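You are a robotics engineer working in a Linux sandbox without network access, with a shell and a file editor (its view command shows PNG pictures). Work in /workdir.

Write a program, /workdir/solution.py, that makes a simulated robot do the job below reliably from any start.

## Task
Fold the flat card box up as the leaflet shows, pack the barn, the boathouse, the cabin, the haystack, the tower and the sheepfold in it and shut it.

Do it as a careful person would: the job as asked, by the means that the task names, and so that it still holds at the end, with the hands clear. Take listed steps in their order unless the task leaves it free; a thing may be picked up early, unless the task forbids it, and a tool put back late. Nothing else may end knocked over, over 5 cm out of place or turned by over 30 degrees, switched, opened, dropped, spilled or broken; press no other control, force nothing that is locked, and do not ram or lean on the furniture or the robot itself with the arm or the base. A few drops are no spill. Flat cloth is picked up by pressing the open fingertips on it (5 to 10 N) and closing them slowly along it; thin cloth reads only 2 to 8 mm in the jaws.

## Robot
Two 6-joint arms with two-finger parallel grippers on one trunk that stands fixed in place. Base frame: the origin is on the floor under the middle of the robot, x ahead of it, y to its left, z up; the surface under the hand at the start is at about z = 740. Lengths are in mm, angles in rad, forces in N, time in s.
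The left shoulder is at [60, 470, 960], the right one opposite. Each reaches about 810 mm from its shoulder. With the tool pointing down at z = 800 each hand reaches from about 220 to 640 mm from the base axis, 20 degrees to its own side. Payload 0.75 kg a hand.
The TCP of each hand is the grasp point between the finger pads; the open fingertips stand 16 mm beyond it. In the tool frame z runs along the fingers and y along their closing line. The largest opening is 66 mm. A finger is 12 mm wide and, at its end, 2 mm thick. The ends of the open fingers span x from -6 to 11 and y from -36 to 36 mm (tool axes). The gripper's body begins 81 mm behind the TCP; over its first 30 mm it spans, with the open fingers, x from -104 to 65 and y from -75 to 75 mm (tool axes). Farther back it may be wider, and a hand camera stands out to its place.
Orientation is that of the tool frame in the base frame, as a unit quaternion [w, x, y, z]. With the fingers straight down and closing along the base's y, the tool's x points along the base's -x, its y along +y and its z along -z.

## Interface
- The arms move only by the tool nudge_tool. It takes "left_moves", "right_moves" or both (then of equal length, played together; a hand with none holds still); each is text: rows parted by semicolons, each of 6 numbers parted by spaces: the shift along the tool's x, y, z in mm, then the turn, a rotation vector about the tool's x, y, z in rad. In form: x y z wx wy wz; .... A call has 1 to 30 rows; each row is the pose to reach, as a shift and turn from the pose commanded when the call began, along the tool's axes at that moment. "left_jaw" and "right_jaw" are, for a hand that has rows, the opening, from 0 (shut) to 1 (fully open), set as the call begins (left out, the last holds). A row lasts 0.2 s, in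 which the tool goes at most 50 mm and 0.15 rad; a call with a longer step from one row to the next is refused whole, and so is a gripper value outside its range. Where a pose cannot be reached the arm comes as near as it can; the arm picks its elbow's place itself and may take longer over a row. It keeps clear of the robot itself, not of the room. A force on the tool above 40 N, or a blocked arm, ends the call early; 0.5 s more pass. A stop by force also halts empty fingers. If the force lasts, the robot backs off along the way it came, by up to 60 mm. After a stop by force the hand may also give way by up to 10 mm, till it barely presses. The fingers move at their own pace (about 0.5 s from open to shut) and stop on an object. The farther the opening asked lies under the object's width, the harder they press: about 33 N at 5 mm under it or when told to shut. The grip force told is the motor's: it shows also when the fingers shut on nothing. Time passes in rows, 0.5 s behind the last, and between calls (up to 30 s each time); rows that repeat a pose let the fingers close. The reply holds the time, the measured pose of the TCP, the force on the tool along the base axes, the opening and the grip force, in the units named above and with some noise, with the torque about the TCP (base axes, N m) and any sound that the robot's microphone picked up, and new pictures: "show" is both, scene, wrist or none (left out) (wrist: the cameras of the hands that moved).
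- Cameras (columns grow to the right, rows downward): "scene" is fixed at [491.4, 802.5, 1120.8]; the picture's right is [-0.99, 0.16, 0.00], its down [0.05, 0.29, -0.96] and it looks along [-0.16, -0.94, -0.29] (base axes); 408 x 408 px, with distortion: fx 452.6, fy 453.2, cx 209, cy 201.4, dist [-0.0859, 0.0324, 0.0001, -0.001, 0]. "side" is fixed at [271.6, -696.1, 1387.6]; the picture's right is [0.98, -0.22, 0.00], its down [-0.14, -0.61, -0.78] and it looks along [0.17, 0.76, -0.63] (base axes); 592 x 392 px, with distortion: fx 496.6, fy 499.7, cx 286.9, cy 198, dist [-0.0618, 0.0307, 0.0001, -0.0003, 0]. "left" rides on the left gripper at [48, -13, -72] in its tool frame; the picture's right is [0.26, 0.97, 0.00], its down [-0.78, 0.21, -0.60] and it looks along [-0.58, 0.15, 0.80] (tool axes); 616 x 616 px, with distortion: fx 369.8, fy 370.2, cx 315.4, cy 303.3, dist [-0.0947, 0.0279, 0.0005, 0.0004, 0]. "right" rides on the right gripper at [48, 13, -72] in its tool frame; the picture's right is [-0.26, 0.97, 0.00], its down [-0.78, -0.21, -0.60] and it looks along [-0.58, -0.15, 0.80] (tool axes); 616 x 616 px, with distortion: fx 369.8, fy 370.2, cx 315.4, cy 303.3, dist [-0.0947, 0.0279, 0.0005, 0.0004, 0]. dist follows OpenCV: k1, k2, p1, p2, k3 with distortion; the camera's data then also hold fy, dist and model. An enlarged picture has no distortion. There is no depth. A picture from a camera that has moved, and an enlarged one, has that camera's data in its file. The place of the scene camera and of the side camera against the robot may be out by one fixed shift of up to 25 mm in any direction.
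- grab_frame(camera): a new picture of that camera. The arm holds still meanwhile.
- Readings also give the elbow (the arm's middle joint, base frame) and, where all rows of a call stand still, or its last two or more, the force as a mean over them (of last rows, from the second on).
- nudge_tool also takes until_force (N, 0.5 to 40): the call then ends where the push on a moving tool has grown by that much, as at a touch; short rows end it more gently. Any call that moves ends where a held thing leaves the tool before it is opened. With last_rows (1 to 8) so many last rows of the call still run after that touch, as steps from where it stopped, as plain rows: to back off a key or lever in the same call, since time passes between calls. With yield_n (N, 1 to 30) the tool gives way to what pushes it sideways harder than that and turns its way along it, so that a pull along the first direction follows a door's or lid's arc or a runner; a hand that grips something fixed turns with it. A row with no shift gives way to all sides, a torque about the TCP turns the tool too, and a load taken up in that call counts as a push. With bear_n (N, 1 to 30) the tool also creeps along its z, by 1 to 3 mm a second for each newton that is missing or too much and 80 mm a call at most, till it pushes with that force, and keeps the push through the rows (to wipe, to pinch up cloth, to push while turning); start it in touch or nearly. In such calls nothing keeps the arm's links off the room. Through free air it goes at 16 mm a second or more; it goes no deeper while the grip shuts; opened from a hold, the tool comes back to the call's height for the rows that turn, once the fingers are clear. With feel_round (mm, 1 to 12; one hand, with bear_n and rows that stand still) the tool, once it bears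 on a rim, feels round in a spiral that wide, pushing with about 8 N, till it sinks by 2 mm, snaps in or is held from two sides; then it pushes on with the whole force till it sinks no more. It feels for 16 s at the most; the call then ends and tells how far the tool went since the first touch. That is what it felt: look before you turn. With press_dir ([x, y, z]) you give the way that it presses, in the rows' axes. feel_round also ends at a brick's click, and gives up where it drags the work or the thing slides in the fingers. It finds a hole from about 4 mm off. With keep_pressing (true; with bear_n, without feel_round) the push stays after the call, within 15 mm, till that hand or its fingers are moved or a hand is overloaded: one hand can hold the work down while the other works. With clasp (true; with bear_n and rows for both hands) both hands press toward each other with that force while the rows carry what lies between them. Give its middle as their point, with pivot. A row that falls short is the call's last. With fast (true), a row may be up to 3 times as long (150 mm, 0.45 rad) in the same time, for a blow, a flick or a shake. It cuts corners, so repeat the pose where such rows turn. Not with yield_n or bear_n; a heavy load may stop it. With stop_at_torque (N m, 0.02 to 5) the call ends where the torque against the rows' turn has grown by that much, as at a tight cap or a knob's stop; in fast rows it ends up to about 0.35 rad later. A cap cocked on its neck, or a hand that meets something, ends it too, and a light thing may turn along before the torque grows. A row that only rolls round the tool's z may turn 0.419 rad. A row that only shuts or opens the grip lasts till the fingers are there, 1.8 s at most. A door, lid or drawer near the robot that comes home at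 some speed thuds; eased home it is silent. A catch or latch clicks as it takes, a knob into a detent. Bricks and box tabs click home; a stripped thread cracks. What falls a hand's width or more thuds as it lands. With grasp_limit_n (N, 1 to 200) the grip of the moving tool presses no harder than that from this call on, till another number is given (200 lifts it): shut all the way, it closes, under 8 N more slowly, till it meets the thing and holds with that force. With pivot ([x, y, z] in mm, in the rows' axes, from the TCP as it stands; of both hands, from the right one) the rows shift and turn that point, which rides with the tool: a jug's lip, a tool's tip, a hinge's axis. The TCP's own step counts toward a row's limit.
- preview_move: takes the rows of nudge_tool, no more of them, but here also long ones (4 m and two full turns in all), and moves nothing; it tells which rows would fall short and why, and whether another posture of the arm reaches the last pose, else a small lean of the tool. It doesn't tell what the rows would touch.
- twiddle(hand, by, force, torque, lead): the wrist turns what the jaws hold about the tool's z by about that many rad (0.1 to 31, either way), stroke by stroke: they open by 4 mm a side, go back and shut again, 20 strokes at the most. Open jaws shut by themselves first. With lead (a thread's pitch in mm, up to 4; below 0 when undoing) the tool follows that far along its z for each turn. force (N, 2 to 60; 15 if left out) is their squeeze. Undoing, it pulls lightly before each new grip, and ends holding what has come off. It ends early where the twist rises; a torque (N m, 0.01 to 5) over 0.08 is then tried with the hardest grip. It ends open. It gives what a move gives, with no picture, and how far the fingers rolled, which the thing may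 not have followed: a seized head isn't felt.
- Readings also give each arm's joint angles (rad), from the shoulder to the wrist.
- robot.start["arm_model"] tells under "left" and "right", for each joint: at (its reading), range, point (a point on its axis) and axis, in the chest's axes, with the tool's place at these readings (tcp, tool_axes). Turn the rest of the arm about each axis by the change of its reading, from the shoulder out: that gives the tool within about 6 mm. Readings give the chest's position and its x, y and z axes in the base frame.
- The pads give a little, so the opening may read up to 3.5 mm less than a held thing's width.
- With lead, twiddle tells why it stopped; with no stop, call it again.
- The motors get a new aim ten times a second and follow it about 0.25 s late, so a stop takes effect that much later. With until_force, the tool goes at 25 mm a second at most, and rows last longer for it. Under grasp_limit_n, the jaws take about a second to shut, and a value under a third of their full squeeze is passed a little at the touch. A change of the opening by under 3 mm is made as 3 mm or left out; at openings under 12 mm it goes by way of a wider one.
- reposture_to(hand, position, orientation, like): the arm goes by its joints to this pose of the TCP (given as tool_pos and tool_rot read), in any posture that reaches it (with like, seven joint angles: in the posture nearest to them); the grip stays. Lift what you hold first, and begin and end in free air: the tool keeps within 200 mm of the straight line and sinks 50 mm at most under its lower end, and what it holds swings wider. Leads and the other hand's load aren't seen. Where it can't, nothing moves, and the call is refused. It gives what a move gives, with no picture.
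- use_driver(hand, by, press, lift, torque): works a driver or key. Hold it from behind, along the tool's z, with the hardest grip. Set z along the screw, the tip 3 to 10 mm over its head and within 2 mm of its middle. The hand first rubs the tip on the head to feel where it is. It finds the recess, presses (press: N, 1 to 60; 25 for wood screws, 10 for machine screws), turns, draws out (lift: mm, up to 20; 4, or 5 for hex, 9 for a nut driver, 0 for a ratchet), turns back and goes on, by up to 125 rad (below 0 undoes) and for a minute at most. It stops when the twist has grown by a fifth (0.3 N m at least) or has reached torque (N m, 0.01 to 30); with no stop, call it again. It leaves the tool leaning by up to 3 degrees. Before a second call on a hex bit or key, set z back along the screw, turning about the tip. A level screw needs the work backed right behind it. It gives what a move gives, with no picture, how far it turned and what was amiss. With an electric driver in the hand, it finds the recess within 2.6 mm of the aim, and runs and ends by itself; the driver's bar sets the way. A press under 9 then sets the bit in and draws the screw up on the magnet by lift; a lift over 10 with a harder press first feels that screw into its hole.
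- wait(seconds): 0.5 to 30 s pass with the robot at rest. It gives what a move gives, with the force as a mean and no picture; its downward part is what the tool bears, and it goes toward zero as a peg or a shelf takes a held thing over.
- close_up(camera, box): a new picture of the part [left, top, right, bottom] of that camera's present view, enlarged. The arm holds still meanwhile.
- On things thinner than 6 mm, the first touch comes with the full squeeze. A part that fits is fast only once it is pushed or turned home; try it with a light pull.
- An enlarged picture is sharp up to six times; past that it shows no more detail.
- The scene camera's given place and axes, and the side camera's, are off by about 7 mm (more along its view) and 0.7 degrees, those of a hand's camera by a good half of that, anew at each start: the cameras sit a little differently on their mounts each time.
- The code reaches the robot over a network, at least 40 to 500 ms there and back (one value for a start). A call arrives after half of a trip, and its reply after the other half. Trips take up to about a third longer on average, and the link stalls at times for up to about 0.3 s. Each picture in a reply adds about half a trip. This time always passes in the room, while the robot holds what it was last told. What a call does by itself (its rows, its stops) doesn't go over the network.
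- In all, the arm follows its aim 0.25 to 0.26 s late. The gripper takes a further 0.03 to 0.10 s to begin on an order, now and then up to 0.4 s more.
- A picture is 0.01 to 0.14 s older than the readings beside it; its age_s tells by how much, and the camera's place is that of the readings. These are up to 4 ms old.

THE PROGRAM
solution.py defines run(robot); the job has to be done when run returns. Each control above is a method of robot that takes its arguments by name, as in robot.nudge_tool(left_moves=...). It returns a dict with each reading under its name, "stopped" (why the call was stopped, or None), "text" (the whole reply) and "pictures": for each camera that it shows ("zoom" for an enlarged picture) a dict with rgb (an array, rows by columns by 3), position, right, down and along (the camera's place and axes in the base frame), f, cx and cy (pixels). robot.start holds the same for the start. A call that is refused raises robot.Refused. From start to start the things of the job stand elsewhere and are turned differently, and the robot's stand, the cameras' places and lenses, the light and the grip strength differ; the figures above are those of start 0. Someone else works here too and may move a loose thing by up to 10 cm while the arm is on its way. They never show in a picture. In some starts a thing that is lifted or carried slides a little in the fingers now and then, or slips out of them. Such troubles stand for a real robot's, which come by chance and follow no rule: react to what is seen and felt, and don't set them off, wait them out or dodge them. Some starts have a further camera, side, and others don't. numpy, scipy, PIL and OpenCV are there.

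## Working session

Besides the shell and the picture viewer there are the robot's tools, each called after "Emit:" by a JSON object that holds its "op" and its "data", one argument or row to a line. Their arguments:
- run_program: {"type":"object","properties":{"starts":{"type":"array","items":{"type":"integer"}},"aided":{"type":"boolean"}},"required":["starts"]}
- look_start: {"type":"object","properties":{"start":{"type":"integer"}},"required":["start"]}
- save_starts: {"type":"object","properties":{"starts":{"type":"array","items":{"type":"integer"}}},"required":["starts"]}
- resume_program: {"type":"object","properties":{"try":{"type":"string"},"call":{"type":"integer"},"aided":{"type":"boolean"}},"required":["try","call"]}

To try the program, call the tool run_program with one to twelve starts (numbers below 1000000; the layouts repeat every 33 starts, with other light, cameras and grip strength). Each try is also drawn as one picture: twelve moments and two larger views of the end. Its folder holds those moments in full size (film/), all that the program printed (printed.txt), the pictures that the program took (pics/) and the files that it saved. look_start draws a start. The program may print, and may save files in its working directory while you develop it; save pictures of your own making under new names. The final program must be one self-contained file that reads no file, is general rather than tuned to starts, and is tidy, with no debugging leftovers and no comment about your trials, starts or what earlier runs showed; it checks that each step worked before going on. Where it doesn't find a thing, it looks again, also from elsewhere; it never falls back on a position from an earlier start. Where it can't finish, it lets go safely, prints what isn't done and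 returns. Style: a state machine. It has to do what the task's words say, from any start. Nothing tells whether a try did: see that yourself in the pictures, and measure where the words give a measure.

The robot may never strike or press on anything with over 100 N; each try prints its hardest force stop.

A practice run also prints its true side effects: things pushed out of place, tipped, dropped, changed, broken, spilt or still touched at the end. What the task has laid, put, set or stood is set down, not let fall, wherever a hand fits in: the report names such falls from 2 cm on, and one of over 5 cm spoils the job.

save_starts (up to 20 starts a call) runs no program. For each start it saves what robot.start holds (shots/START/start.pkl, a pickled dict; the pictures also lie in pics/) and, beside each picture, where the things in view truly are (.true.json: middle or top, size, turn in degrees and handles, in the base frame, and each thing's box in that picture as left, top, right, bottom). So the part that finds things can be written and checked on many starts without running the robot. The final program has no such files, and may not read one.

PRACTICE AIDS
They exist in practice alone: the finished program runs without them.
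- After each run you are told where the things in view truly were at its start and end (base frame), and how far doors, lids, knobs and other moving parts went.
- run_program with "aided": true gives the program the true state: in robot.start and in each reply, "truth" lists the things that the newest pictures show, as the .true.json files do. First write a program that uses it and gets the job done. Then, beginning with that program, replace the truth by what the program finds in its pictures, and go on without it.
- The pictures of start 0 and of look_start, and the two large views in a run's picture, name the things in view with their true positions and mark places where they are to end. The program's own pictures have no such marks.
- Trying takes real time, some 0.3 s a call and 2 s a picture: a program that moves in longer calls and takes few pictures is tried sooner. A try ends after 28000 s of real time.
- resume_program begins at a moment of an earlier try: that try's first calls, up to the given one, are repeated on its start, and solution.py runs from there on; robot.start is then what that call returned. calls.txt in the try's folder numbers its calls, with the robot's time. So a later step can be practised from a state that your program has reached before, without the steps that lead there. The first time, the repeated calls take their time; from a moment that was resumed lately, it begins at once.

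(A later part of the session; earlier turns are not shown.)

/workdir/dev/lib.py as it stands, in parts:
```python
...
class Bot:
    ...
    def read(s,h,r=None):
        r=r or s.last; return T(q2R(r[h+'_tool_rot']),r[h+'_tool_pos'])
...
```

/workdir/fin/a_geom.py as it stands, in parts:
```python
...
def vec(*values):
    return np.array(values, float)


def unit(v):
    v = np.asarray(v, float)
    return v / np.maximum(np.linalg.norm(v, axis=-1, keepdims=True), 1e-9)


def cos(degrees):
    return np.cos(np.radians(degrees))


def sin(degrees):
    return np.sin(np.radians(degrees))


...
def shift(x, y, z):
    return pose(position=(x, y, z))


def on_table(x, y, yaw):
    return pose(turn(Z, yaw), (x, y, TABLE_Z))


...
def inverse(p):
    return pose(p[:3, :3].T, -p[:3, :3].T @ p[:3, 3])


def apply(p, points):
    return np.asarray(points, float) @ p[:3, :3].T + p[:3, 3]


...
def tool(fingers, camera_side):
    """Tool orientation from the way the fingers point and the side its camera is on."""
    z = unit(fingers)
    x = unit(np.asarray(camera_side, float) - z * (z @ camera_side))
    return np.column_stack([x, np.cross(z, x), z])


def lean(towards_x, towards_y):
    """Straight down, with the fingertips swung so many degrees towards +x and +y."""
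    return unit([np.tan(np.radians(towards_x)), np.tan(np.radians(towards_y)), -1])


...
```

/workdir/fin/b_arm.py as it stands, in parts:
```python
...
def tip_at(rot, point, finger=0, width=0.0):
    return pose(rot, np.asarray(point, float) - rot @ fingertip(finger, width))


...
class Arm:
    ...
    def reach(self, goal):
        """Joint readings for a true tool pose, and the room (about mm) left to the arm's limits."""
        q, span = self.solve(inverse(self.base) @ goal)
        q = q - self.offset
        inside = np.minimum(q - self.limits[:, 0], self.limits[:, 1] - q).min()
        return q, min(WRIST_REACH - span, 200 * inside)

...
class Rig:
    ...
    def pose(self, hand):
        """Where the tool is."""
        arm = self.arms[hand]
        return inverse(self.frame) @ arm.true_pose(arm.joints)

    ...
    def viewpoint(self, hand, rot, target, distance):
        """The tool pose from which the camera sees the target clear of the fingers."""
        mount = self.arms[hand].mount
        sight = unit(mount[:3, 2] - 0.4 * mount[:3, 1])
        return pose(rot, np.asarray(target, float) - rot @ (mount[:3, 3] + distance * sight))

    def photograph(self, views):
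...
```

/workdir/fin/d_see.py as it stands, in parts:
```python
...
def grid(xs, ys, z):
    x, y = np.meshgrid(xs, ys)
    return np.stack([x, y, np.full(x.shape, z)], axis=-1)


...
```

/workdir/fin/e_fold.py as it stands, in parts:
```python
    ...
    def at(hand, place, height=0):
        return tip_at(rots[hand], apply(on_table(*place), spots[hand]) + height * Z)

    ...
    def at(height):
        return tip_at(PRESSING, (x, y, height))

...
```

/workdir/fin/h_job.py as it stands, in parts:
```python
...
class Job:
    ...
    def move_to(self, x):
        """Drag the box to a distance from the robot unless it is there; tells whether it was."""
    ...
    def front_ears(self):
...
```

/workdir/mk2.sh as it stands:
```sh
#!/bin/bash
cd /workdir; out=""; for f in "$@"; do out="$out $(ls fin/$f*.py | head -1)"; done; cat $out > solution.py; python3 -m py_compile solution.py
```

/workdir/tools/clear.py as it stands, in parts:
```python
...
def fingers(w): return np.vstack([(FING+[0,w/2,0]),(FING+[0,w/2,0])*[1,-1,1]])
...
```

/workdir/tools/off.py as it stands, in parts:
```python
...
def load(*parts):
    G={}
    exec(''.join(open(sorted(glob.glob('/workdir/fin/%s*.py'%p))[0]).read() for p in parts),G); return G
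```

```bash
cd /workdir; cat fin/e_fold.py
```

```text
# ------------------------------------------------------------------------------------- folding
# Creased card springs back by some two fifths, so each panel is bent far beyond its place and held there.
# All poses here are in the box's frame.  `way` is +1 for the right (far) side of the box, -1 for the left.

PRESSING = tool(lean(0, -35), Y)


def upright(swing):
    """The jaws along y and the camera towards the robot, with the fingertips swung towards +y."""
    return tool(-in_yz(90 + swing), -X)


def drag_blank(rig, blank, places):
    """Slide the blank through places on the table, under a fingertip of each hand."""
    rig.frame = np.eye(4)
    x, _, yaw = blank.place
    rots = {"left": tool(lean(0, -33), Y), "right": tool(lean(0, 25), -Y)}
    spots = {hand: vec(np.clip((370 - x + y * sin(yaw)) / cos(yaw), -45 if blank.angles.any() else -65, 65), y, 5)
             for hand, y in (("left", 110), ("right", -110))}

    def at(hand, place, height=0):
        return tip_at(rots[hand], apply(on_table(*place), spots[hand]) + height * Z)

    rig.travel({hand: at(hand, blank.place, 130) for hand in HANDS}, dict.fromkeys(HANDS, 0))
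    rig.move_both({hand: [at(hand, blank.place, 12)] for hand in HANDS})
    rig.move_both({hand: [at(hand, blank.place), (at(hand, blank.place), -11 * Z)] for hand in HANDS}, step=4)
    for start, end in zip([blank.place] + places, places):
        pulls = {hand: 4 * unit((at(hand, end) - at(hand, start))[:3, 3]) - 11 * Z for hand in HANDS}
        rig.move_both({hand: [(at(hand, start + share * (end - start)), pulls[hand])
                              for share in np.linspace(0, 1, 6)] for hand in HANDS}, step=9, rest=2)
    rig.move_both({hand: [rig.pose(hand), shift(0, 0, 130) @ rig.pose(hand)] for hand in HANDS})


def hold_down(rig, x, y, force, width=OPEN):
    """Press the box to the table with both fingertips of the left hand."""
    def at(height):
        return tip_at(PRESSING, (x, y, height))

    if rig.tip("left")[2] > 30:
        rig.travel({"left": at(120)}, {"left": width})
    else:
        rig.rise("left", 18)
    rig.move("left", at(15))
    rig.move("left", at(5), step=4)
    rig.move("left", (at(5), force[2] * Z), (at(5), force), frozen=True)


def fold_side(rig, box, way, bend):
    """Hook a side's edge off the table, get a finger under it and roll it over the floor."""
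    angle = box[side_name(way)]
    out, crease = way * X, vec(81.5 * way, -50, 0)
    rot = tool(lean(-13 * way, 0), Y)
    finger = finger_towards(rot, out)

    def at(point):
        return tip_at(rot, crease + point, finger, OPEN)

    def spoke(a):
        return cos(a) * out + sin(a) * Z

    def behind(a):
        low = 49 * spoke(a) + min(11, 49 * sin(a) - 2) * rot[:, 2]
        share = np.clip((a - 45) / 35, 0, 1)
        return (1 - share) * low + share * 38 * spoke(a) + CARD / 2 * (Z - spoke(a + 90))

    def pushing(a):
        return at(behind(a)), 4 * spoke(a + 90) - 3 * (a < 50) * spoke(a)

    if angle < 9:
        hold_down(rig, -22 * way, -24, vec(7 * way, 0, -24), 50)
    rig.travel({"right": at(59 * out + 110 * Z)}, {"right": OPEN})
    if angle < 9:
        for push in (14, 16, 18):
            rig.move("right", at(59 * out + 25 * Z), at(55 * out + 10 * Z))
            rig.move("right", at(54 * out + Z), step=3)
            rig.move("right", at(54 * out - 5 * Z), step=3, rest=1, frozen=True)
            level = np.clip(rig.tip("right", finger)[2], -3, 2) * Z
            rig.move("right", (at(48.5 * out + level), -push * out - 6 * Z), step=3, frozen=True)
            rig.move("right", *[(at(48.5 * spoke(a) + level), min(3, 0.2 * a) * spoke(a + 90) - push * spoke(a))
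                                for a in np.linspace(0, 34, 9)[1:]], step=4)
            rig.wait(1.5)
            if np.linalg.norm(rig.tip("right", finger) - crease) > 44:
                break
        else:
            return
        angle = 12
        rig.move("right", at(59 * out + 22 * Z), step=6)
    angle = min(angle, 60)
    rig.move("right", at(behind(angle) + 8 * out + 12 * Z), at(behind(angle) + 7 * out), step=8)
    hold_down(rig, -18 * way, 52, vec(2 * way, 0, -20), 50)
    rig.move("right", *map(pushing, np.linspace(angle, bend, 22)), step=6, rest=2)
    aim = bend
    for _ in range(3):
        tip = rig.tip("right", finger) - crease - CARD / 2 * Z
        short = bend - angle_of(tip @ out, tip[2]) - 2.3
        if short < 1.5:
            break
        aim += min(short, 10)
        rig.move("right", pushing(aim), rest=2)
    rig.wait(6)
    rig.move("right", *[at(behind(a)) for a in np.linspace(bend - 10, 70, 6)], step=8)


def side_name(way, part="side"):
    return ("right " if way > 0 else "left ") + part


def fold_front_ear(rig, box, way, bend):
    """Take a front ear between the loose jaws and swing it in."""
    angle = box[side_name(way, "front ear")]

    def along(a):
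        return vec(-way * sin(a), -cos(a), 0)

    def at(a, aside=0, height=24, side=88):
        heading = np.clip(a, -10, 150)
        point = vec(way * (81.5 + 24 * cos(side) / sin(side)), -73.4, height) + 44 * along(a)
        return tip_at(tool(-Z, way * along(heading)), point + aside * along(heading + 90))

    side = box[side_name(way)]
    hold_down(rig, 0, 135, -20 * Z)
    rig.travel({"right": at(angle, 0, 110, side)}, {"right": 36})
    rig.move("right", at(angle, 0, 24, side))
    if angle < 0:
        rig.move("right", *[at(a, 14) for a in np.linspace(angle, 0, 4)], step=8)
    angle = max(angle, 0)
    rig.move("right", at(angle), jaw=8, rest=1)
    rig.move("right", *map(at, np.linspace(angle, bend, 20)), step=8, swing=0.14)
    rig.wait(6)
    rig.move("right", *map(at, np.linspace(bend, 90, 8)), step=8, swing=0.14)
    rig.move("right", at(90), at(90, 0, 90), jaw=25)


def near_finger(y, z, swing, width=OPEN, x=0):
    """The upright tool with the tip of its finger on the -y side at a point."""
    return tip_at(upright(swing), (x, y, z), -1, width)


def far_finger(y, z, swing, width=OPEN):
    return tip_at(upright(swing), (0, y, z), 1, width)


def raise_front_wall(rig, box):
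    """Lift the box by a side, get a finger under the front, raise it and crease the wall's top."""
    def at(y, z, swing):
        return near_finger(y, z, swing, x=-10)

    def under(a, radius, swing):
        return at(-76.5 - radius * cos(a) - 1.5 * sin(a), 1.5 + radius * sin(a), swing)

    def side_at(height):
        return tip_at(tool(lean(0, -15), Y), (-81.5, -10, height))

    rig.travel({"left": side_at(120), "right": at(-200, 130, 25)}, {"left": 30, "right": OPEN})
    rig.move_both({"left": [side_at(60), side_at(24)], "right": [at(-200, 50, 35), at(-200, 12, 45)]})
    rig.move("left", side_at(24), jaw=0, rest=2)
    rig.move("right", at(-198, 5, 45), step=4)
    rig.move("left", side_at(50), step=8)
    rig.move("right", at(-166, 5, 45), step=8)
    rig.move("left", side_at(27), step=6)
    rig.move("left", side_at(27), side_at(27), side_at(27), side_at(80), jaw=30)
    hold_down(rig, 0, 60, vec(0, -3, -20))
    rig.move("right", *[under(*step) for step in ((15, 90, 45), (30, 88, 40), (45, 85, 35), (60, 80, 30),
                                                  (75, 75, 25), (90, 72, 20))], step=7)
    rig.move("right", *[(at(-78 + 22 * sin(a), 50.6 + 22 * cos(a) + 1.5 * sin(a), 20), 8 * in_yz(-a))
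                        for a in (0, 15, 30, 45, 60)], step=4)
    rig.wait(3)
    rig.move("right", at(-80, 70, 20), at(-130, 60, 25), at(-170, 75, 30), at(-190, 130, 30), step=12)


def roll_front_wall(rig):
    """Roll the inner wall over the ears and squeeze it till its tabs drop into their slots."""
    hold_down(rig, 0, 105, vec(0, -3, -18))
    rig.travel({"right": far_finger(-165, 150, 30, 56)}, {"right": 56})
    rig.move("right", far_finger(-165, 90, 35, 56), far_finger(-150, 80, 35, 56))
    rig.move("right", *[far_finger(*step, 56) for step in ((-115, 84, 35), (-80, 92, 35), (-55, 89, 32), (-39, 75, 20),
                                                           (-33, 63, 8), (-31, 52, 0), (-31, 36, 0))], step=6)
    for y, z, width in ((-83, 30, 46), (-79, 24, 37), (-78.5, 11, 32)):
        rig.move("right", near_finger(y, z, 0, width), jaw=width, step=3, rest=2)
    for width in (24, 16, 0):
        rig.move("right", near_finger(-78, 11, 0, max(width, 9)), jaw=width, step=3, rest=3)
    for grip in (12, 6, 3):
        rig.move("right", near_finger(-78, 11, 0, 9), jaw=0, rest=5, grasp_limit_n=grip)
    rig.move("right", (near_finger(-78, 7, 0, 9), -4 * Z), step=2, rest=3)
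    rig.move("right", rig.pose("right"), jaw=40, rest=3, grasp_limit_n=200)
    rig.rise("right", 62)
    rig.move("right", tip_at(upright(0), (0, -70.5, 60)), jaw=0, rest=2)
    rig.move("right", (tip_at(upright(0), (0, -70.5, 52)), -22 * Z), step=3, rest=3)


def pinch_front_wall(rig):
    """Hold the box down by its front wall with the right hand."""
    rig.travel({"right": tip_at(upright(0), (0, -73.5, 110))}, {"right": 30})
    rig.move("right", FRONT_PINCH)
    rig.move("right", FRONT_PINCH, jaw=0, rest=2)
    rig.move("right", (FRONT_PINCH, -15 * Z))


FRONT_PINCH = tip_at(upright(0), (0, -73.5, 15))


def let_go_front_wall(rig):
    rig.move("right", rig.pose("right"))
    rig.move("right", shift(0, 0, 3) @ rig.pose("right"), jaw=28, rest=2)
    rig.rise("right", 70)


def fold_back_ear(rig, box, way, bend):
    """Sweep a back ear in with the shut jaws."""
    def at(a, height=30):
        leading = vec(-10.6 * np.clip(3 * cos(a), -1, 1), 8.25 - 11.75 * np.clip(3 * sin(a), -1, 1))
        x, y = vec(81.5, 73.4) + 42 * in_xy(a + 90)[:2] + 1.5 * in_xy(a)[:2] - leading
        return tip_at(tool(lean(0, -25), Y), (way * x, y, height))

    start = box[side_name(way, "back ear")] - 24
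    rig.travel({"left": at(start, 110)}, {"left": 0})
    rig.move("left", at(start))
    rig.move("left", *[(at(a), -3 * vec(way * cos(a), sin(a), 0)) for a in np.linspace(start + 12, bend, 22)], step=9)
    rig.wait(6)
    rig.move("left", *map(at, np.linspace(bend - 10, 70, 7)), at(70, 80), step=10)


def on_open_lid(slope, x, along, inside):
    """A point of the lid, while it is in line with the back wall; `along` counts from the lid's crease."""
    return vec(x, 76.5, 1.5) + (along + 49.2) * in_yz(slope) + inside * in_yz(slope + 90)


def on_closing_lid(gape, along, inside=-1.5):
    """A point on the lid's middle line, while the back wall stands upright."""
    return vec(0, 76.5, 50.7) + along * in_yz(180 - gape) + inside * in_yz(270 - gape)


def lid_slope(box):
    _, y, z = apply(inverse(box.frame()) @ box.panel_poses()[NUMBER["lid"]], (0, 240, 1.5))
    return angle_of(y - 76.5, z - 1.5)


def raise_back_wall(rig, box):
    """Tip the box forward by its front wall, get a finger under the lid and raise it with the back wall."""
    def at(y, z):
        return far_finger(y, z, -45)

    def under(slope, along=166):
        return at(*on_open_lid(slope, 0, along, -1.5)[1:])

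    slope = max(10, lid_slope(box) - 5)
    if slope < 12:
        rig.travel({"left": at(326, 110)}, {"left": OPEN})
        rig.move("left", at(326, 8))
        tipped = shift(0, -78, 0) @ pose(turn(X, 7)) @ shift(0, 78, 0) @ FRONT_PINCH
        rig.move("right", (tipped, -5 * Z), step=3, swing=0.03)
        rig.move("left", at(288, 8), step=10)
        rig.move("right", (FRONT_PINCH, -15 * Z), step=3, swing=0.04)
    else:
        rig.travel({"left": shift(0, 0, 60) @ under(slope, 215)}, {"left": OPEN})
        rig.move("left", under(slope, 215))
    rig.move("left", *map(under, np.linspace(slope, 100, 10)), step=14)
    rig.wait(4)
    rig.move("left", *map(under, np.arange(90, 39, -10)), under(40, 205), step=16)


def fold_wing(rig, box, way, width):
    """Roll a wing up between the jaws, then squeeze it down on the lid till the jaws are so wide."""
    rest, angle = lid_slope(box), box[side_name(way, "lid wing")]

    def pinching(a, along=103):
        spoke = way * cos(a) * X + sin(a) * in_yz(rest + 90)
        return tip_at(tool(-in_yz(rest), -way * spoke), on_open_lid(rest, way * 77, along, 0) + 33 * spoke)

    def astride(x, opening, roll, slope=70, along=103):
        inside, pitch = in_yz(slope + 90), roll * (0.25 if way > 0 else 0.38)
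        rot = tool(-in_yz(slope - pitch), -cos(roll) * X + way * sin(roll) * inside)
        across = rot[:, 1] * finger_towards(rot, inside)
        outer = on_open_lid(slope, way * (x - opening * abs(across[0])), along, -1.5 - 5 * sin(roll))
        return tip_at(rot, outer + across * opening / 2)

    if angle < 35:
        rig.travel({"left": pinching(angle, 225)}, {"left": 60})
        rig.move("left", pinching(angle))
        rig.move("left", pinching(angle), jaw=0, rest=2)
        rig.move("left", *map(pinching, np.linspace(angle, 108, 15)), swing=0.14)
        rig.wait(2)
        rig.move("left", *map(pinching, np.linspace(108, 62, 7)), swing=0.14)
        rig.move("left", pinching(62), pinching(62, 205), jaw=30)
    rig.travel({"left": astride(125, OPEN, 56, rest - 7, 215)}, {"left": OPEN})
    rig.move("left", astride(125, OPEN, 56, rest - 7), *[astride(120, OPEN, 56, s) for s in np.linspace(rest, 70, 4)])
    for x, opening, roll in ((72, OPEN, 56), (62, 44, 45), (52, 30, 25), (43, width, 0)):
        rig.move("left", astride(x, opening, roll), jaw=opening, step=8)
    rig.wait(5.5)
    rig.move("left", *[astride(40, 52, 0, s) for s in np.linspace(70, rest, 4)], astride(40, 52, 0, rest, 215), jaw=52)


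def fold_flap(rig, box, bend):
    """Crease the lid's flap half way: it has to stay springy, since its friction keeps the lid shut."""
    slope, angle = lid_slope(box), box["lid flap"]

    def at(a, radius=14):
        return tip_at(upright(slope + a - 90), on_open_lid(slope, 0, 142.9, 0) + radius * in_yz(slope + a))

    rig.travel({"left": at(angle, 85)}, {"left": 60})
    rig.move("left", at(angle))
    rig.move("left", at(angle), jaw=0, rest=2)
    rig.move("left", *map(at, np.linspace(angle, bend, 12)), swing=0.14)
    rig.wait(3)
    rig.move("left", *map(at, np.linspace(bend, 45, 6)), swing=0.14)
    rig.move("left", at(45), at(45, 70), jaw=30)


def shut_lid(rig, box):
    """The left hand swings the lid over and backs the box; the right tucks the flap in and presses it home."""
    def spanning(other, gape, width, alongs):
        """The point of the lid that lies a jaws' width from the other fingertip."""
        return min((on_closing_lid(gape, along) for along in alongs),
                   key=lambda point: abs(np.linalg.norm(point - other) - width))

    def behind_lid(slope, along, swing, inside=-1.5):
        point = on_open_lid(slope, 0, along, inside) if slope <= 90 else on_closing_lid(180 - slope, along, inside)
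        return near_finger(*point[1:], swing, 62), 2.5 * (inside > -2) * in_yz(slope + 90)

    def backing(y=78, push=3):
        wall = vec(0, y, 36)
        _, lid_y, lid_z = spanning(wall, 30, 62, np.arange(20, 80, 0.25))
        return near_finger(lid_y, lid_z, angle_of(lid_z - 36, y - lid_y) - 90, 62), push * in_yz(-120)

    def on_crest(gape, flap, width, push, off=0):
        heading = 180 - gape + flap
        front = on_closing_lid(gape, 142.9, 0) + 17 * in_yz(heading) + 1.5 * in_yz(heading - 90)
        top = spanning(front, gape, width, np.arange(60, 143, 0.25))
        swing = angle_of(*(top - front)[1:])
        return (far_finger(*(top + off * in_yz(90 + swing))[1:], swing, width),
                push * in_yz(heading + 90) + 1.2 * (off == 0) * in_yz(-90 - gape))

    rest = lid_slope(box)
    rig.travel({"right": far_finger(-85, 130, 45, 24), "left": behind_lid(rest, 215, -65, -70)[0]},
               {"right": 24, "left": 62})
    rig.move("right", far_finger(-76, 72, 58, 24), far_finger(-73, 58, 58, 24))
    rig.move("right", far_finger(-73, 53, 58, 24), step=3)
    rig.move("right", (far_finger(-73, 52.5, 58, 24), -18 * Z), frozen=True)
    rig.move("left", behind_lid(rest, 100, -65, -25))
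    rig.move("left", *[behind_lid(*step) for step in (
        (rest + 3, 92, -65), (55, 80, -65), (65, 70, -65), (78, 60, -65), (90, 54, -65), (105, 52, -62),
        (120, 50, -57), (135, 49, -50))], backing(80), backing(), step=9, rest=2)
    rig.move("right", far_finger(-73, 53, 58, 24))
    rig.move("right", far_finger(-76, 57, 58, 24), far_finger(-125, 70, 58, 24), step=12)
    rig.move("right", far_finger(-125, 165, 35, 38), on_crest(30, 46, 38, 0, 25), jaw=38)
    rig.move("right", on_crest(30, 48, 38, 0), on_crest(23, 52, 38, 1), step=5)
    for flap, width, push in ((75, 33, 3), (92, 29, 4), (104, 26, 4)):
        rig.move("right", on_crest(22, flap, width, push), jaw=width, step=3, rest=2)
    rig.move("right", on_crest(15, 104, 26, 4), on_crest(9, 104, 26, 4), step=4, rest=2)
    _, y, z = rig.tip("right", 1)

    def pressing(height, swing, push):
        return far_finger(y, height, swing, 26), -push * Z

    rig.move("right", pressing(z, 15, 2), pressing(z - 3, -2, 3), swing=0.06, rest=2)
    rig.move("right", pressing(60, -2, 4), pressing(52.2, -2, 5), pressing(52.2, -2, 12), step=3, rest=3)
    rig.move("left", shift(0, 10, 5) @ rig.pose("left"), shift(0, 50, 70) @ rig.pose("left"), step=10)
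    rig.move("right", pressing(52, -2, 0), pressing(62, -2, 0), step=3)
```

```bash
cd /workdir; cat fin/h_job.py fin/z_dev.py; cat tools/dry2.py; cat o.sh; cat tools/off.py
```

```text
# ---------------------------------------------------------------------------- the state machine

# Views for the hand cameras: (orientation of the tool, the point looked at, its distance).
OVERVIEW = {"left": (tool(-Z, -X), (330, 110, TABLE_Z), 380), "right": (tool(-Z, -X), (330, -130, TABLE_Z), 380)}
ROUGH_VIEWS = [
    {"left": (tool(lean(0, -30), Y), (0, 110, 0), 320), "right": (tool(lean(0, 20), -Y), (0, -30, 0), 330)},
    {"left": (tool(lean(-8, -25), X), (10, 150, 0), 300), "right": (tool(lean(-8, 18), X), (10, -60, 0), 300)},
]
FINE_VIEWS = [
    {"left": (tool(-Z, -X), (-20, 190, 0), 250), "right": (tool(-Z, -X), (-20, -100, 0), 250)},
    {"left": (tool(lean(0, -55), -X), (-60, 150, 0), 250), "right": (tool(lean(0, 45), -X), (-60, -70, 0), 270)},
    {"left": (tool(lean(-15, -30), (-1, -0.6, 0)), (-70, 60, 0), 230),
     "right": (tool(lean(25, 25), (-1, -1, 0)), (50, -80, 0), 250)},
    {"left": (tool(lean(25, -25), (-1, 1, 0)), (70, 130, 0), 230), "right": (tool(lean(0, 25), -Y), (0, -70, 0), 260)},
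    {"left": (tool(lean(0, -35), Y), (0, -40, 0), 260), "right": (tool(lean(0, 15), X), (20, -110, 0), 250)},
    {"left": (tool(lean(0, -35), Y), (0, 150, 0), 260), "right": (tool(lean(-13, 0), Y), (0, -100, 0), 230)},
    {"left": (tool(lean(0, -40), X), (40, 190, 0), 230), "right": (tool(lean(13, 0), Y), (-30, -100, 0), 230)},
]
BOX_VIEWS = [
    {"left": (upright(-12), (0, 100, 20), 300), "right": (upright(15), (0, -60, 20), 290)},
    {"left": (tool(lean(15, -15), (-1, 0.6, 0)), (0, 60, 20), 340),
     "right": (tool(lean(15, 15), (-1, -0.6, 0)), (0, -30, 20), 340)},
]
FAR_X, NEAR_X = 388, 345    # where the left side is clear of the robot's stand, and the right one within reach


class Job:
    """Each state is a method that does one step, checks it, and returns the next state's name."""

    def __init__(self, robot):
        self.rig = Rig(robot)
        self.box = None
        self.sightings = []
        self.bends = {}
        self.pinching = False

    def take_box(self, box):
        self.box, self.rig.frame = box, box.frame()

    def look(self, expected=None, doubts=None):
        """Find the box and its creases' angles anew, with the free hands."""
        hands = ["left"] if self.pinching else HANDS
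        for hand in hands:
            self.rig.rise(hand, 110)
        pictures = []
        for views in BOX_VIEWS:
            pictures += self.rig.photograph({hand: views[hand] for hand in hands})
            box = len(pictures) > 1 and locate_box(pictures, self.box.folded(expected or {}), doubts or {})
            if box:
                return self.take_box(box)
        raise Trouble("the box is not to be seen")

    def bend(self, name, first, wanted):
        """How far to bend a crease: at a further attempt, further by what it sprang back too much."""
        self.bends[name] = first if name not in self.bends or self.box[name] < wanted - 25 else min(
            self.bends[name] + (wanted - self.box[name]) / 0.6, first + 15)
        return self.bends[name]

    def survey(self):
        rig = self.rig
        rig.frame = np.eye(4)
        pictures = rig.photograph(OVERVIEW)
        blank = search_box(pictures, Box((350, 0, 0)), np.arange(-60, 61, 4))
        rig.frame = on_table(*blank.place[:2], 0)
        for views in ROUGH_VIEWS:
            pictures += rig.photograph(views)
        self.sightings = [sight_blank(pictures, blank)]
        if len(self.sightings[0]) < 4:
            return "survey"
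        blank, agreeing = calibrate(list(rig.arms.values()), self.sightings)
        self.take_box(blank)
        return "lay_out" if min(agreeing) >= 2 else "survey"

    def lay_out(self):
        """Bring the blank square before the robot, keeping it back while it moves along the table."""
        x, y, _ = self.box.place
        goal = vec(FAR_X, np.clip(y, -70, -20), 0)
        back = [vec(min(x, FAR_X - 0.7 * (goal[1] - y)), goal[1], 0)] if goal[1] - y > 60 else []
        drag_blank(self.rig, self.box, back + [goal])
        self.take_box(Box(goal))
        return "measure"

    def measure(self):
        pictures = [p for views in FINE_VIEWS for p in self.rig.photograph(views)]
        sightings = sight_blank(pictures, search_box(pictures[:2], self.box, np.arange(-40, 41, 4)))
        if len(sightings) < 10:
            return "survey"
        self.sightings.append(sightings)
        blank, agreeing = calibrate(list(self.rig.arms.values()), self.sightings)
        if min(agreeing) < 5:
            return "survey"
        self.take_box(blank)
        return "left_side"

    def move_to(self, x):
        """Drag the box to a distance from the robot unless it is there; tells whether it was."""
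        goal = vec(x, np.clip(self.box.place[1], -70, -20), 0)
        if np.all(np.abs(self.box.place - goal) < (9, 20, 5)):
            return True
        drag_blank(self.rig, self.box, [goal])
        self.take_box(Box(goal, self.box.angles))
        self.look()
        return False

    def side(self, way, x):
        name, ears = side_name(way), [side_name(way, end + " ear") for end in ("front", "back")]
        if self.move_to(x):
            fold_side(self.rig, self.box, way, self.bend(name, 156, 92))
            self.look({name: 92, **dict.fromkeys(ears, -40)}, {name: (0.1, 130), **dict.fromkeys(ears, (-60, 15))})
        return self.box[name] > 87

    def left_side(self):
        return "right_side" if self.side(-1, FAR_X) else "left_side"

    def right_side(self):
        return "front_ears" if self.side(1, NEAR_X) else "right_side"

    def front_ears(self):
        for way in (1, -1):
            name = side_name(way, "front ear")
            if self.box[name] < 76:
                fold_front_ear(self.rig, self.box, way, self.bend(name, 150, 85))
                self.look({name: 85}, {name: (-60, 130)})
                return "front_ears"
        return "front_wall"

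    def front_wall(self):
        raise_front_wall(self.rig, self.box)
        self.look({"front wall": 50, "wall top": 30, "inner wall": 2},
                  {"front wall": (0.1, 95), "wall top": (-10.1, 70), "inner wall": (-10.1, 50)})
        return "roll_over" if self.box["front wall"] > 30 else "front_wall"

    def roll_over(self):
        clicks = self.rig.clicks
        roll_front_wall(self.rig)
        self.look({"front wall": 90, "wall top": 90, "inner wall": 90, "left front ear": 90, "right front ear": 90})
        return "back_ears" if self.rig.clicks > clicks else "roll_over"

    def pinch(self):
        if not self.pinching:
            pinch_front_wall(self.rig)
            self.pinching = True

    def back_ears(self):
        for way in (1, -1):
            name = side_name(way, "back ear")
            if self.box[name] < 80:
                self.pinch()
                fold_back_ear(self.rig, self.box, way, self.bend(name, 157, 90))
                self.look({name: 90}, {name: (-60, 130)})
                return "back_ears"
        return "back_wall"

    def back_wall(self):
        self.pinch()
        raise_back_wall(self.rig, self.box)
        self.look({"back wall": 42, "lid": 1}, {"back wall": (0.1, 80)})
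        return "wings" if lid_slope(self.box) > 30 else "back_wall"

    def wings(self):
        for way in (1, -1):
            name = side_name(way, "lid wing")
            if self.box[name] < 89:
                self.pinch()
                fold_wing(self.rig, self.box, way, 15)
                self.look({name: 96}, {name: (0.1, 140)})
                return "wings"
        return "flap"

    def flap(self):
        self.pinch()
        fold_flap(self.rig, self.box, self.bend("lid flap", 85, 45))
        self.look({"lid flap": 45}, {"lid flap": (0.1, 100)})
        if self.box["lid flap"] < 36:
            return "flap"
        let_go_front_wall(self.rig)
        self.pinching = False
        self.look()
        return "pack"

    def pack(self):
        return "shut"

    def shut(self):
        shut_lid(self.rig, self.box)
        self.look({"back wall": 89, "lid": 91, "lid flap": 88, "left lid wing": 92, "right lid wing": 92},
                  {"lid": (40, 100)})
        return None

import pickle, time, sys, os, zlib, traceback
np.set_printoptions(precision=1, suppress=True, linewidth=200)
OUT = open('o.txt', 'w')
def pr(*a): print(*a, file=OUT, flush=True)
SHORT = dict(zip(PANELS, 'floor RS LS RFE LFE RBE LBE FW WT IW BW lid RW LW F'.split()))
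DRY = globals().get('DRY'); N = [0]; TRUTH = {}; NOW = [0.0]; LOOKS = []; REF = []
def things(r):
    t = r.get('truth') or []
    if isinstance(t, dict):
        t = t['things'] if 'things' in t else [x for v in t.values() for x in (v['things'] if isinstance(v, dict) else v)]
    return {x['name'].replace('flat card box ', ''): x for x in t}
_call = Rig.call
def _c(s, name, **k):
    r = _call(s, name, **k); N[0] += 1; NOW[0] = r.get('time', 0)
    if r.get('stopped'): pr('  STOP c%d' % N[0], r['stopped'][:70], sys._getframe(3).f_code.co_name, sys._getframe(3).f_lineno, sys._getframe(4).f_lineno)
    for l in r.get('text', '').split('\n'):
        if 'heard' in l or 'short' in l: pr('  c%d' % N[0], l[:120])
    if k.get('show'): TRUTH.update({n: dict(t, at=NOW[0]) for n, t in things(r).items()})
    return r
Rig.call = _c
def pack_pic(p): return dict(data=dict(p.data, rgb=cv2.imencode('.png', p.data['rgb'])[1]), hand=p.arm.name, joints=p.joints)
def arm_state(job): return {h: dict(a.__dict__) for h, a in job.rig.arms.items()}
def report(job, since):
    b = job.box; T = {n: t for n, t in TRUTH.items() if t['at'] > since}; out = []
    for n, a in zip(PANELS, b.angles):
        t = T.get(n, {}).get('now')
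        if a or (t and abs(t) > 1.5): out.append('%s %.0f%s' % (SHORT[n], a, '' if t is None else '/%.0f' % t if abs(t - a) > 1.5 else '='))
    t = T.get('flat card box'); e = ''
    if t:
        d = b.place - [*t['centre'][:2], t['yaw']]
        if not REF: REF.append(d)
        e = d - REF[0]
    pr('  box', b.place, e, ' '.join(out))
_locate = locate_box
def locate_box(pictures, expected, doubts):
    if DRY: return expected
    t = time.process_time(); box = _locate(pictures, expected, doubts)
    LOOKS.append(dict(state=STATE[0], pics=[pack_pic(p) for p in pictures], expected=(expected.place, expected.angles), doubts=doubts, box=box and (box.place, box.angles), truth={n: t for n, t in TRUTH.items() if t['at'] > NOW[0] - 12}))
    if not box: pr('  not found')
    else:
        b, d = support(pictures, box); pr('  q %.2f n %d %.1fs' % (b / (d + 30), d, time.process_time() - t))
    return box
STATE = ['']
def run(robot):
    state = 'survey'; cfg = globals().get('RESUME')
    if cfg:
        m = pickle.load(open('/workdir/runs/%s/marks.pkl' % cfg[0], 'rb'))[cfg[1]]; state = m['state']; N[0] = m['n']; REF.extend(m['ref'])
        job = Job.__new__(Job); job.__dict__.update(m['job']); job.box = Box(*m['box']); job.rig = Rig.__new__(Rig); job.rig.__dict__.update(robot=robot, frame=job.box.frame(), clicks=0, arms={})
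        for h, d in m['arms'].items(): job.rig.arms[h] = a = Arm.__new__(Arm); a.__dict__.update(d)
    else: job = Job(robot)
    marks = {}; tries = {}; globals()['JOB'] = job
    try:
        while state and state != globals().get('UNTIL'):
            tries[state] = tries.get(state, 0) + 1; STATE[0] = state; t0 = NOW[0]
            if tries[state] > globals().get('TRIES', {}).get(state, 3): pr('GIVE UP', state); break
            if job.box and not DRY:
                marks[state + str(tries[state])] = dict(state=state, n=N[0], ref=list(REF), arms=arm_state(job), box=(job.box.place, job.box.angles), job={k: v for k, v in job.__dict__.items() if k not in ('rig', 'box', 'sightings')})
            pr(state + str(tries[state]), 'c%d t%d' % (N[0], NOW[0]))
            state = getattr(job, state)()
            if STATE[0] == 'measure': REF.clear()
            if DRY: DRY.show(STATE[0])
            elif job.box: report(job, NOW[0] - 12)
    except Exception: pr(traceback.format_exc()[-700:])
    pr('end c%d t%d cpu %d' % (N[0], NOW[0], time.process_time()))
    if not DRY:
        pickle.dump(marks, open('marks.pkl', 'wb')); pickle.dump(dict(looks=LOOKS, arms=arm_state(job), extra=globals().get('EXTRA')), open('looks.pkl', 'wb'))
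"""dry run with a perfect fake robot: reach and clearances per state.  dry2.py start [x y yaw]"""
import sys,pickle,os; sys.path.insert(0,'/workdir/tools'); os.chdir('/tmp')
import numpy as np, clear
from scipy.spatial.transform import Rotation as Ro
class Fake:
    class Refused(Exception): pass
    def __init__(s): s.worst={}; s.t=0; s.quiet=False; s.all={}
    def init(s,n):
        s.start=pickle.load(open('/workdir/shots/%d/start.pkl'%n,'rb')); s.A={h:G['Arm'](h,s.start) for h in('left','right')}; s.P={h:a.reading for h,a in s.A.items()}; s.w={h:66 for h in s.A}; s.t=0; s.n=n
    def reply(s,text=''):
        r=dict(text=text,stopped=None,time=s.t,pictures=s.start['pictures'])
        for h,P in s.P.items():
            q=Ro.from_matrix(P[:3,:3]).as_quat(); r.update({h+'_tool_pos':P[:3,3],h+'_tool_rot':q[[3,0,1,2]],h+'_gripper_width':s.w[h],h+'_ft_force':[0,0,0],h+'_gripper_force':0})
        return r
    def note(s,k,v):
        if v<s.worst.get(k,(999,))[0]:
            f=sys._getframe(2)
            while f.f_code.co_name in('nudge_tool','call','_c','play','move_both','move','travel','rise'): f=f.f_back
            s.worst[k]=(v,f.f_lineno)
    def nudge_tool(s,**k):
        P0=dict(s.P); R={h:[np.array(r.split(),float) for r in k[h+'_moves'].split(';')] for h in s.P if h+'_moves' in k}; n=len(next(iter(R.values()))); s.t+=0.2*n+0.7
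        for h in R:
            if h+'_jaw' in k: s.w[h]=66*k[h+'_jaw']
        for i in range(n):
            for h in R:
                P=P0[h]@G['pose'](G['rotation'](R[h][i][3:]),R[h][i][:3]); d,a=G['gap'](P,s.P[h]); assert d<50 and a<0.15
                s.note('-jump',-np.degrees(np.abs(s.A[h].solve(P)[0]-s.A[h].solve(s.P[h])[0]).max())); s.P[h]=P
            if i%2 and i<n-1: continue
            X={}
            for h,a in s.A.items():
                q,room=a.reach(s.P[h]); X[h]=Y=clear.hand(s.P[h],s.w[h],a.chain(q)[2])
                if h in R:
                    z=Y[(Y[:,0]>430)&(Y[:,1]<-250),2]
                    for kk,v in(('plate',clear.plate(Y)),('table',Y[clear.NF:,2].min()-740),('room',room),('q5',np.degrees(q[4])),('street',z.min()-740 if len(z) else 999)): s.note(kk,v)
            s.note('hands',clear.between(X['left'],X['right']))
        return s.reply('click' if k.get('grasp_limit_n')==3 else '')
    def wait(s,seconds): s.t+=seconds; return s.reply()
    def show(s,tag):
        if not s.quiet: print('%-11s t%4.0f'%(tag,s.t),' '.join('%s %.0f@%d'%(k,*v) for k,v in sorted(s.worst.items())))
        for k,v in s.worst.items(): s.all[tag,k]=min(s.all.get((tag,k),(999,)),v+(s.n,))
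        s.worst={}
F=Fake(); G={'DRY':F}; exec(open('/workdir/solution.py').read(),G); LAY=pickle.load(open('/workdir/tools/lay.pkl','rb'))
G['pr']=lambda *a:print(*a) if 'Traceback' in str(a[0]) or 'Error' in str(a[0]) or 'Trouble' in str(a[0]) else 0
def go(n,off=(0,0,0)):
    F.init(n); b=LAY[n]['flat card box']; Box=G['Box']
    def cur(): return Box([*b['centre'][:2],b['yaw']]) if G['STATE'][0]=='survey' else Box(G['JOB'].box.place+[0,0,off[2]])
    G.update(search_box=lambda *a:cur(),sight_blank=lambda p,b:p,calibrate=lambda a,s:(cur(),[9,9]),Picture=lambda *a:0)
    G['locate_box']=lambda p,e,d:Box(e.place+(off if G['STATE'][0]=='right_side' and e['right side'] else 0),e.angles)
    G['run'](F)
if __name__=='__main__':
    if sys.argv[1]=='all':
        F.quiet=True; G['UNTIL']='measure'
        for n in range(33): go(n)
        for k,v in sorted(F.all.items()): print(k,'%.0f line %d start %d'%v)
    else: go(int(sys.argv[1]),np.array(sys.argv[2:5] or [0,0,0],float))
#!/bin/bash
cd /workdir; d=$(ls -d runs/* | tail -1); echo $d; head -${4:-45} $d/o.txt | sed -e "${SED:-s,x,x,}" | cut -c1-220
python3 tools/mont.py v/a.png ${1:-4} ${2:-0.7} $(ls $d/pics/*.png | grep -v /000_ | tail -${3:-12})
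"""offline access to the final-style code"""
import sys,pickle,glob,time
import numpy as np
np.set_printoptions(precision=2,suppress=True,linewidth=220)
def load(*parts):
    G={}
    exec(''.join(open(sorted(glob.glob('/workdir/fin/%s*.py'%p))[0]).read() for p in parts),G); return G
```

```bash
cd /workdir; ./mk2.sh a_ b_ c_ d_ e_ h_ z_; python3 tools/dry2.py 13; cat tools/clear.py; python3 - <<'E'
import pickle
L=pickle.load(open('/workdir/tools/lay.pkl','rb'))
print([(n,[round(v) for v in L[n]['flat card box']['centre'][:2]],round(L[n]['flat card box']['yaw'])) for n in range(33)])
E
```

```text
survey      t  11 -jump -13@391 hands 62@391 plate 151@391 q5 51@391 room 1@391 table 213@391
lay_out     t  25 -jump -8@816 hands 111@818 plate 105@818 q5 28@821 room 16@816 street 161@823 table 24@823
measure     t  65 -jump -11@391 hands 87@391 plate 70@391 q5 12@391 room 45@391 street 185@391 table 72@391
left_side   t 125 -jump -10@391 hands 1@870 plate 2@866 q5 35@836 room 11@868 table -20@1196
right_side  t 144 -jump -11@391 hands 84@391 plate 55@823 q5 24@823 room 105@821 table 24@821
right_side  t 201 -jump -9@832 hands 1@871 plate 55@837 q5 24@1196 room -1@863 table -6@1196
front_ears  t 244 -jump -12@832 hands 76@922 plate 76@1196 q5 26@1196 room 62@920 table 10@1196
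front_ears  t 288 -jump -12@832 hands 14@920 plate 3@915 q5 26@1196 room 36@915 table 10@1196
front_ears  t 288 
front_wall  t 333 -jump -17@947 hands 10@957 plate 4@947 q5 25@1196 room 90@947 street 78@951 table 5@1196
roll_over   t 388 -jump -11@832 hands 48@968 plate 75@1196 q5 25@1196 room 92@977 street 131@967 table 11@1196
back_ears   t 423 -jump -10@1008 hands 17@1010 plate 94@988 q5 35@1010 room 63@1009 table 69@1009
back_ears   t 451 -jump -9@391 hands 13@1010 plate 1@1009 q5 17@1010 room 119@1012 table 72@1009
back_ears   t 451 
back_wall   t 483 -jump -11@391 hands 43@1049 plate 97@1045 q5 43@1049 room 93@1045 table 35@1044
wings       t 530 -jump -12@1082 hands 91@1082 plate 144@1070 q5 42@1082 room 118@1078 table 40@1078
wings       t 576 -jump -18@1078 hands 90@1082 plate 15@1078 q5 29@1078 room 72@1078 table 72@1078
wings       t 576 
flap        t 607 -jump -15@1095 hands 103@1095 plate 89@996 q5 44@1095 room 86@1095 table 62@996
pack        t 607 
shut        t 657 -jump -15@1137 hands 24@1138 plate 93@1130 q5 29@1132 room 53@1137 street 97@1136 table 3@1130
"""clearance model of the gripper (dev only)"""
import numpy as np
from scipy.spatial import cKDTree
def boxpts(x,y,z,d=9):
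    g=[np.linspace(a,b,max(2,int((b-a)/d)+1)) for a,b in(x,y,z)]; P=np.stack(np.meshgrid(*g,indexing='ij'),-1); m=np.ones(P.shape[:3],bool); m[1:-1,1:-1,1:-1]=False
    return P[m]
BODY=np.vstack([boxpts((-35,25),(-78,78),(-105,-72)),boxpts((-32,32),(-35,35),(-215,-97)),boxpts((25,65),(-22,22),(-95,-66)),boxpts((-120,-60),(-30,30),(-135,-90)),boxpts((-60,-35),(-15,15),(-125,-100))])
def finger():
    P=[]
    for z in np.arange(17,-72,-4.):
        s=min(17-z,65)/65; x0,x1=-3.5-28.5*s,7+18*s; t=2+25*min(17-z,52)/52; u=min(17-z,52)*0.07
        P+=[(x,y,z) for x in np.linspace(x0,x1,5) for y in(u,t)]
    return np.array(P)
FING=finger()
def fingers(w): return np.vstack([(FING+[0,w/2,0]),(FING+[0,w/2,0])*[1,-1,1]])
def hand(A,w,pt):
    P=np.vstack([fingers(w),BODY])@A[:3,:3].T+A[:3,3]; el,wr=pt[2],pt[3]; ax=(wr-el)/300; a=np.cross(ax,[0,0,1.]); a/=np.linalg.norm(a); b=np.cross(ax,a)
    F=np.array([el+ax*s+28*(np.cos(t)*a+np.sin(t)*b) for s in np.arange(0,320,15) for t in np.arange(0,6.2,0.785)])
    return np.vstack([P,F])
NF=2*len(FING)
def plate(P): return np.linalg.norm(np.stack([np.maximum(P[:,0]-180,0),np.maximum(np.maximum(P[:,2]-833,788-P[:,2]),0)],1),axis=1).min()
def between(P,Q): return cKDTree(P).query(Q)[0].min()
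[(0, [306, -4], 26), (1, [283, -18], -8), (2, [300, -103], 27), (3, [288, -17], 29), (4, [279, -96], -22), (5, [289, 58], -13), (6, [333, -61], 27), (7, [285, -17], -5), (8, [335, -37], 7), (9, [298, -15], 39), (10, [289, -104], 7), (11, [415, -219], 26), (12, [383, -34], 3), (13, [349, -4], -11), (14, [310, 17], 33), (15, [325, -50], -18), (16, [313, -130], 6), (17, [396, -165], 28), (18, [341, 11], 32), (19, [369, -51], 2), (20, [358, -140], 21), (21, [279, 45], -16), (22, [297, 130], -21), (23, [281, -33], 0), (24, [282, -93], -4), (25, [289, 12], 34), (26, [336, 44], 3), (27, [322, -15], 10), (28, [356, -119], -1), (29, [279, 4], 21), (30, [301, 20], 38), (31, [326, 25], 21), (32, [285, -104], 0)]
```

```bash
cd /workdir; python3 - <<'E'
import re
p='fin/b_arm.py'; s=open(p).read()
s=s.replace('''        """The tool pose from which the camera sees the target clear of the fingers."""
        mount = self.arms[hand].mount
        sight = unit(mount[:3, 2] - 0.4 * mount[:3, 1])
        return pose(rot, np.asarray(target, float) - rot @ (mount[:3, 3] + distance * sight))
''','''        """The tool pose from which the camera sees the target clear of the fingers, or one near it in reach."""
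        arm = self.arms[hand]
        sight = unit(arm.mount[:3, 2] - 0.4 * arm.mount[:3, 1])
        view = self.frame @ pose(rot, np.asarray(target, float) - rot @ (arm.mount[:3, 3] + distance * sight))
        for _ in range(30):
            if arm.reach(view)[1] > 10:
                break
            view = shift(*10 * unit((arm.shoulder - view[:3, 3]) * [1, 1, 0])) @ view
        return inverse(self.frame) @ view
''')
open(p,'w').write(s)
p='fin/h_job.py'; s=open(p).read()
s=s.replace('''FAR_X, NEAR_X = 388, 345    # where the left side is clear of the robot's stand, and the right one within reach''',
'''# The box's distance: to have its left side clear of the robot's stand, its right side within reach, and for the rest.
FAR_X, NEAR_X, WORK_X = 390, 338, 378''')
s=s.replace('''    def front_ears(self):
        for way''','''    def front_ears(self):
        if not self.move_to(WORK_X):
            return "front_ears"
        for way''')
open(p,'w').write(s)
E
./mk2.sh a_ b_ c_ d_ e_ h_ z_; sed -i 's/get(state, 3)/get(state, 4)/' fin/z_dev.py;  ./mk2.sh a_ b_ c_ d_ e_ h_ z_; python3 tools/dry2.py 13; python3 tools/dry2.py all
```

```text
survey      t  17 -jump -13@396 hands 62@396 plate 69@396 q5 51@396 room 12@396 table 218@396
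lay_out     t  36 -jump -7@821 hands 111@823 plate 86@821 q5 28@826 room 38@821 street 161@828 table 24@828
measure     t  76 -jump -11@396 hands 88@396 plate 72@396 q5 12@396 room 44@396 street 185@396 table 72@396
left_side   t 136 -jump -10@396 hands 1@875 plate 4@871 q5 36@841 room 12@873 table -21@1202
right_side  t 156 -jump -11@396 hands 84@396 plate 46@828 q5 23@828 room 105@826 table 24@826
right_side  t 213 -jump -9@837 hands 1@1202 plate 48@842 q5 23@1202 room 4@868 table -5@1202
front_ears  t 232 -jump -11@821 hands 85@821 plate 107@823 q5 28@826 room 91@828 street 170@828 table 23@828
front_ears  t 275 -jump -11@837 hands 76@927 plate 108@1202 q5 29@1202 room 41@925 table 8@1202
front_ears  t 318 -jump -11@837 hands 14@925 plate 14@920 q5 29@1202 room 50@920 table 8@1202
front_ears  t 318 
front_wall  t 364 -jump -15@952 hands 10@962 plate 35@952 q5 28@1202 room 82@952 street 78@956 table 3@1202
roll_over   t 419 -jump -11@837 hands 48@973 plate 107@1202 q5 29@1202 room 80@982 street 131@972 table 9@1202
back_ears   t 454 -jump -9@1013 hands 17@1015 plate 127@993 q5 39@1015 room 38@1013 table 69@1014
back_ears   t 482 -jump -9@396 hands 12@1015 plate 1@1014 q5 20@1015 room 109@1017 table 72@1014
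back_ears   t 482 
back_wall   t 514 -jump -10@396 hands 44@1054 plate 129@1050 q5 45@1049 room 82@1050 table 35@1049
wings       t 561 -jump -11@1087 hands 91@1087 plate 163@1075 q5 46@1087 room 104@1083 table 40@1083
wings       t 607 -jump -16@1083 hands 91@1087 plate 47@1083 q5 32@1083 room 96@1083 table 71@1083
wings       t 607 
flap        t 638 -jump -14@1100 hands 103@1100 plate 121@1001 q5 47@1100 room 71@1100 table 60@1001
pack        t 638 
shut        t 687 -jump -13@1142 hands 24@1154 plate 125@1135 q5 32@1137 room 35@1142 street 97@1141 table 1@1135
('lay_out', '-jump') -9 line 822 start 25
('lay_out', 'hands') 95 line 823 start 4
('lay_out', 'plate') 0 line 826 start 11
('lay_out', 'q5') 14 line 826 start 11
('lay_out', 'room') 15 line 821 start 11
('lay_out', 'street') 37 line 828 start 15
('lay_out', 'table') 12 line 826 start 11
('survey', '-jump') -15 line 396 start 22
('survey', 'hands') 48 line 396 start 11
('survey', 'plate') 66 line 396 start 29
('survey', 'q5') 40 line 396 start 4
('survey', 'room') 7 line 396 start 17
('survey', 'street') 176 line 396 start 28
('survey', 'table') 206 line 396 start 11
```

```bash
cd /workdir; python3 - <<'E'
p='fin/e_fold.py'; s=open(p).read()
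s=s.replace('''    x, _, yaw = blank.place
    rots = {"left": tool(lean(0, -33), Y), "right": tool(lean(0, 25), -Y)}
    spots = {hand: vec(np.clip((370 - x + y * sin(yaw)) / cos(yaw), -45 if blank.angles.any() else -65, 65), y, 5)
             for hand, y in (("left", 110), ("right", -110))}
''','''    rots = {"left": tool(lean(0, -33), Y), "right": tool(lean(0, 25), -Y)}
    spots = {}
    for hand, y in (("left", 160), ("right", -50)):
        distances = [x - y * sin(yaw) for x, _, yaw in [blank.place] + places]
        limit = 35 if blank.angles.any() else 65
        spots[hand] = vec(np.clip(372 - (min(distances) + max(distances)) / 2, -limit, limit), y, 5)
''')
s=s.replace('''return tip_at(tool(lean(0, -25), Y), (way * x, y, height))''','''return tip_at(tool(lean(way * np.clip(-a / 4, 0, 12), -25), Y), (way * x, y, height))''')
open(p,'w').write(s)
E
./mk2.sh a_ b_ c_ d_ e_ h_ z_; python3 tools/dry2.py 13 | grep -E "back_ears|front_ears|right_s"; python3 tools/dry2.py all | grep lay_out
```

```text
right_side  t 157 -jump -11@396 hands 76@396 plate 74@830 q5 27@830 room 89@828 table 25@828
right_side  t 213 -jump -9@839 hands 1@1204 plate 48@844 q5 23@1204 room 4@870 table -5@1204
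front_ears  t 233 -jump -11@823 hands 75@823 plate 90@825 q5 27@828 room 90@830 table 26@830
front_ears  t 276 -jump -11@839 hands 76@929 plate 108@1204 q5 29@1204 room 41@927 table 8@1204
front_ears  t 319 -jump -11@839 hands 14@927 plate 14@922 q5 29@1204 room 50@922 table 8@1204
front_ears  t 319 
back_ears   t 455 -jump -9@396 hands 17@1017 plate 127@995 q5 36@1017 room 65@1016 table 64@1016
back_ears   t 484 -jump -9@396 hands 12@1017 plate 17@1016 q5 23@1017 room 109@1019 table 67@1016
back_ears   t 484 
('lay_out', '-jump') -11 line 824 start 9
('lay_out', 'hands') 83 line 825 start 17
('lay_out', 'plate') 0 line 824 start 9
('lay_out', 'q5') 19 line 828 start 2
('lay_out', 'room') 16 line 823 start 11
('lay_out', 'street') -14 line 828 start 11
('lay_out', 'table') 16 line 828 start 11
```

```bash
cd /workdir; python3 - <<'E'
p='fin/e_fold.py'; s=open(p).read()
a=s.index('    spots = {}\n'); b=s.index('    def at(hand, place, height=0)')
s=s[:a]+'''    across = np.linspace(-1, 1, 13) * (35 if blank.angles.any() else 65)

    def stray(spot):
        return max(abs(apply(on_table(*place), spot)[0] - 372) for place in [blank.place] + places)

    spots = {hand: min(grid(across, ys, 5).reshape(-1, 3), key=stray)
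             for hand, ys in (("left", (140, 105)), ("right", (-55, -100)))}

'''+s[b:]
open(p,'w').write(s)
E
./mk2.sh a_ b_ c_ d_ e_ h_ z_;  python3 tools/dry2.py all | grep lay_out
```

```text
('lay_out', '-jump') -9 line 825 start 16
('lay_out', 'hands') 40 line 827 start 20
('lay_out', 'plate') 21 line 827 start 9
('lay_out', 'q5') 20 line 830 start 11
('lay_out', 'room') 16 line 825 start 11
('lay_out', 'street') -14 line 830 start 11
('lay_out', 'table') 14 line 830 start 11
```

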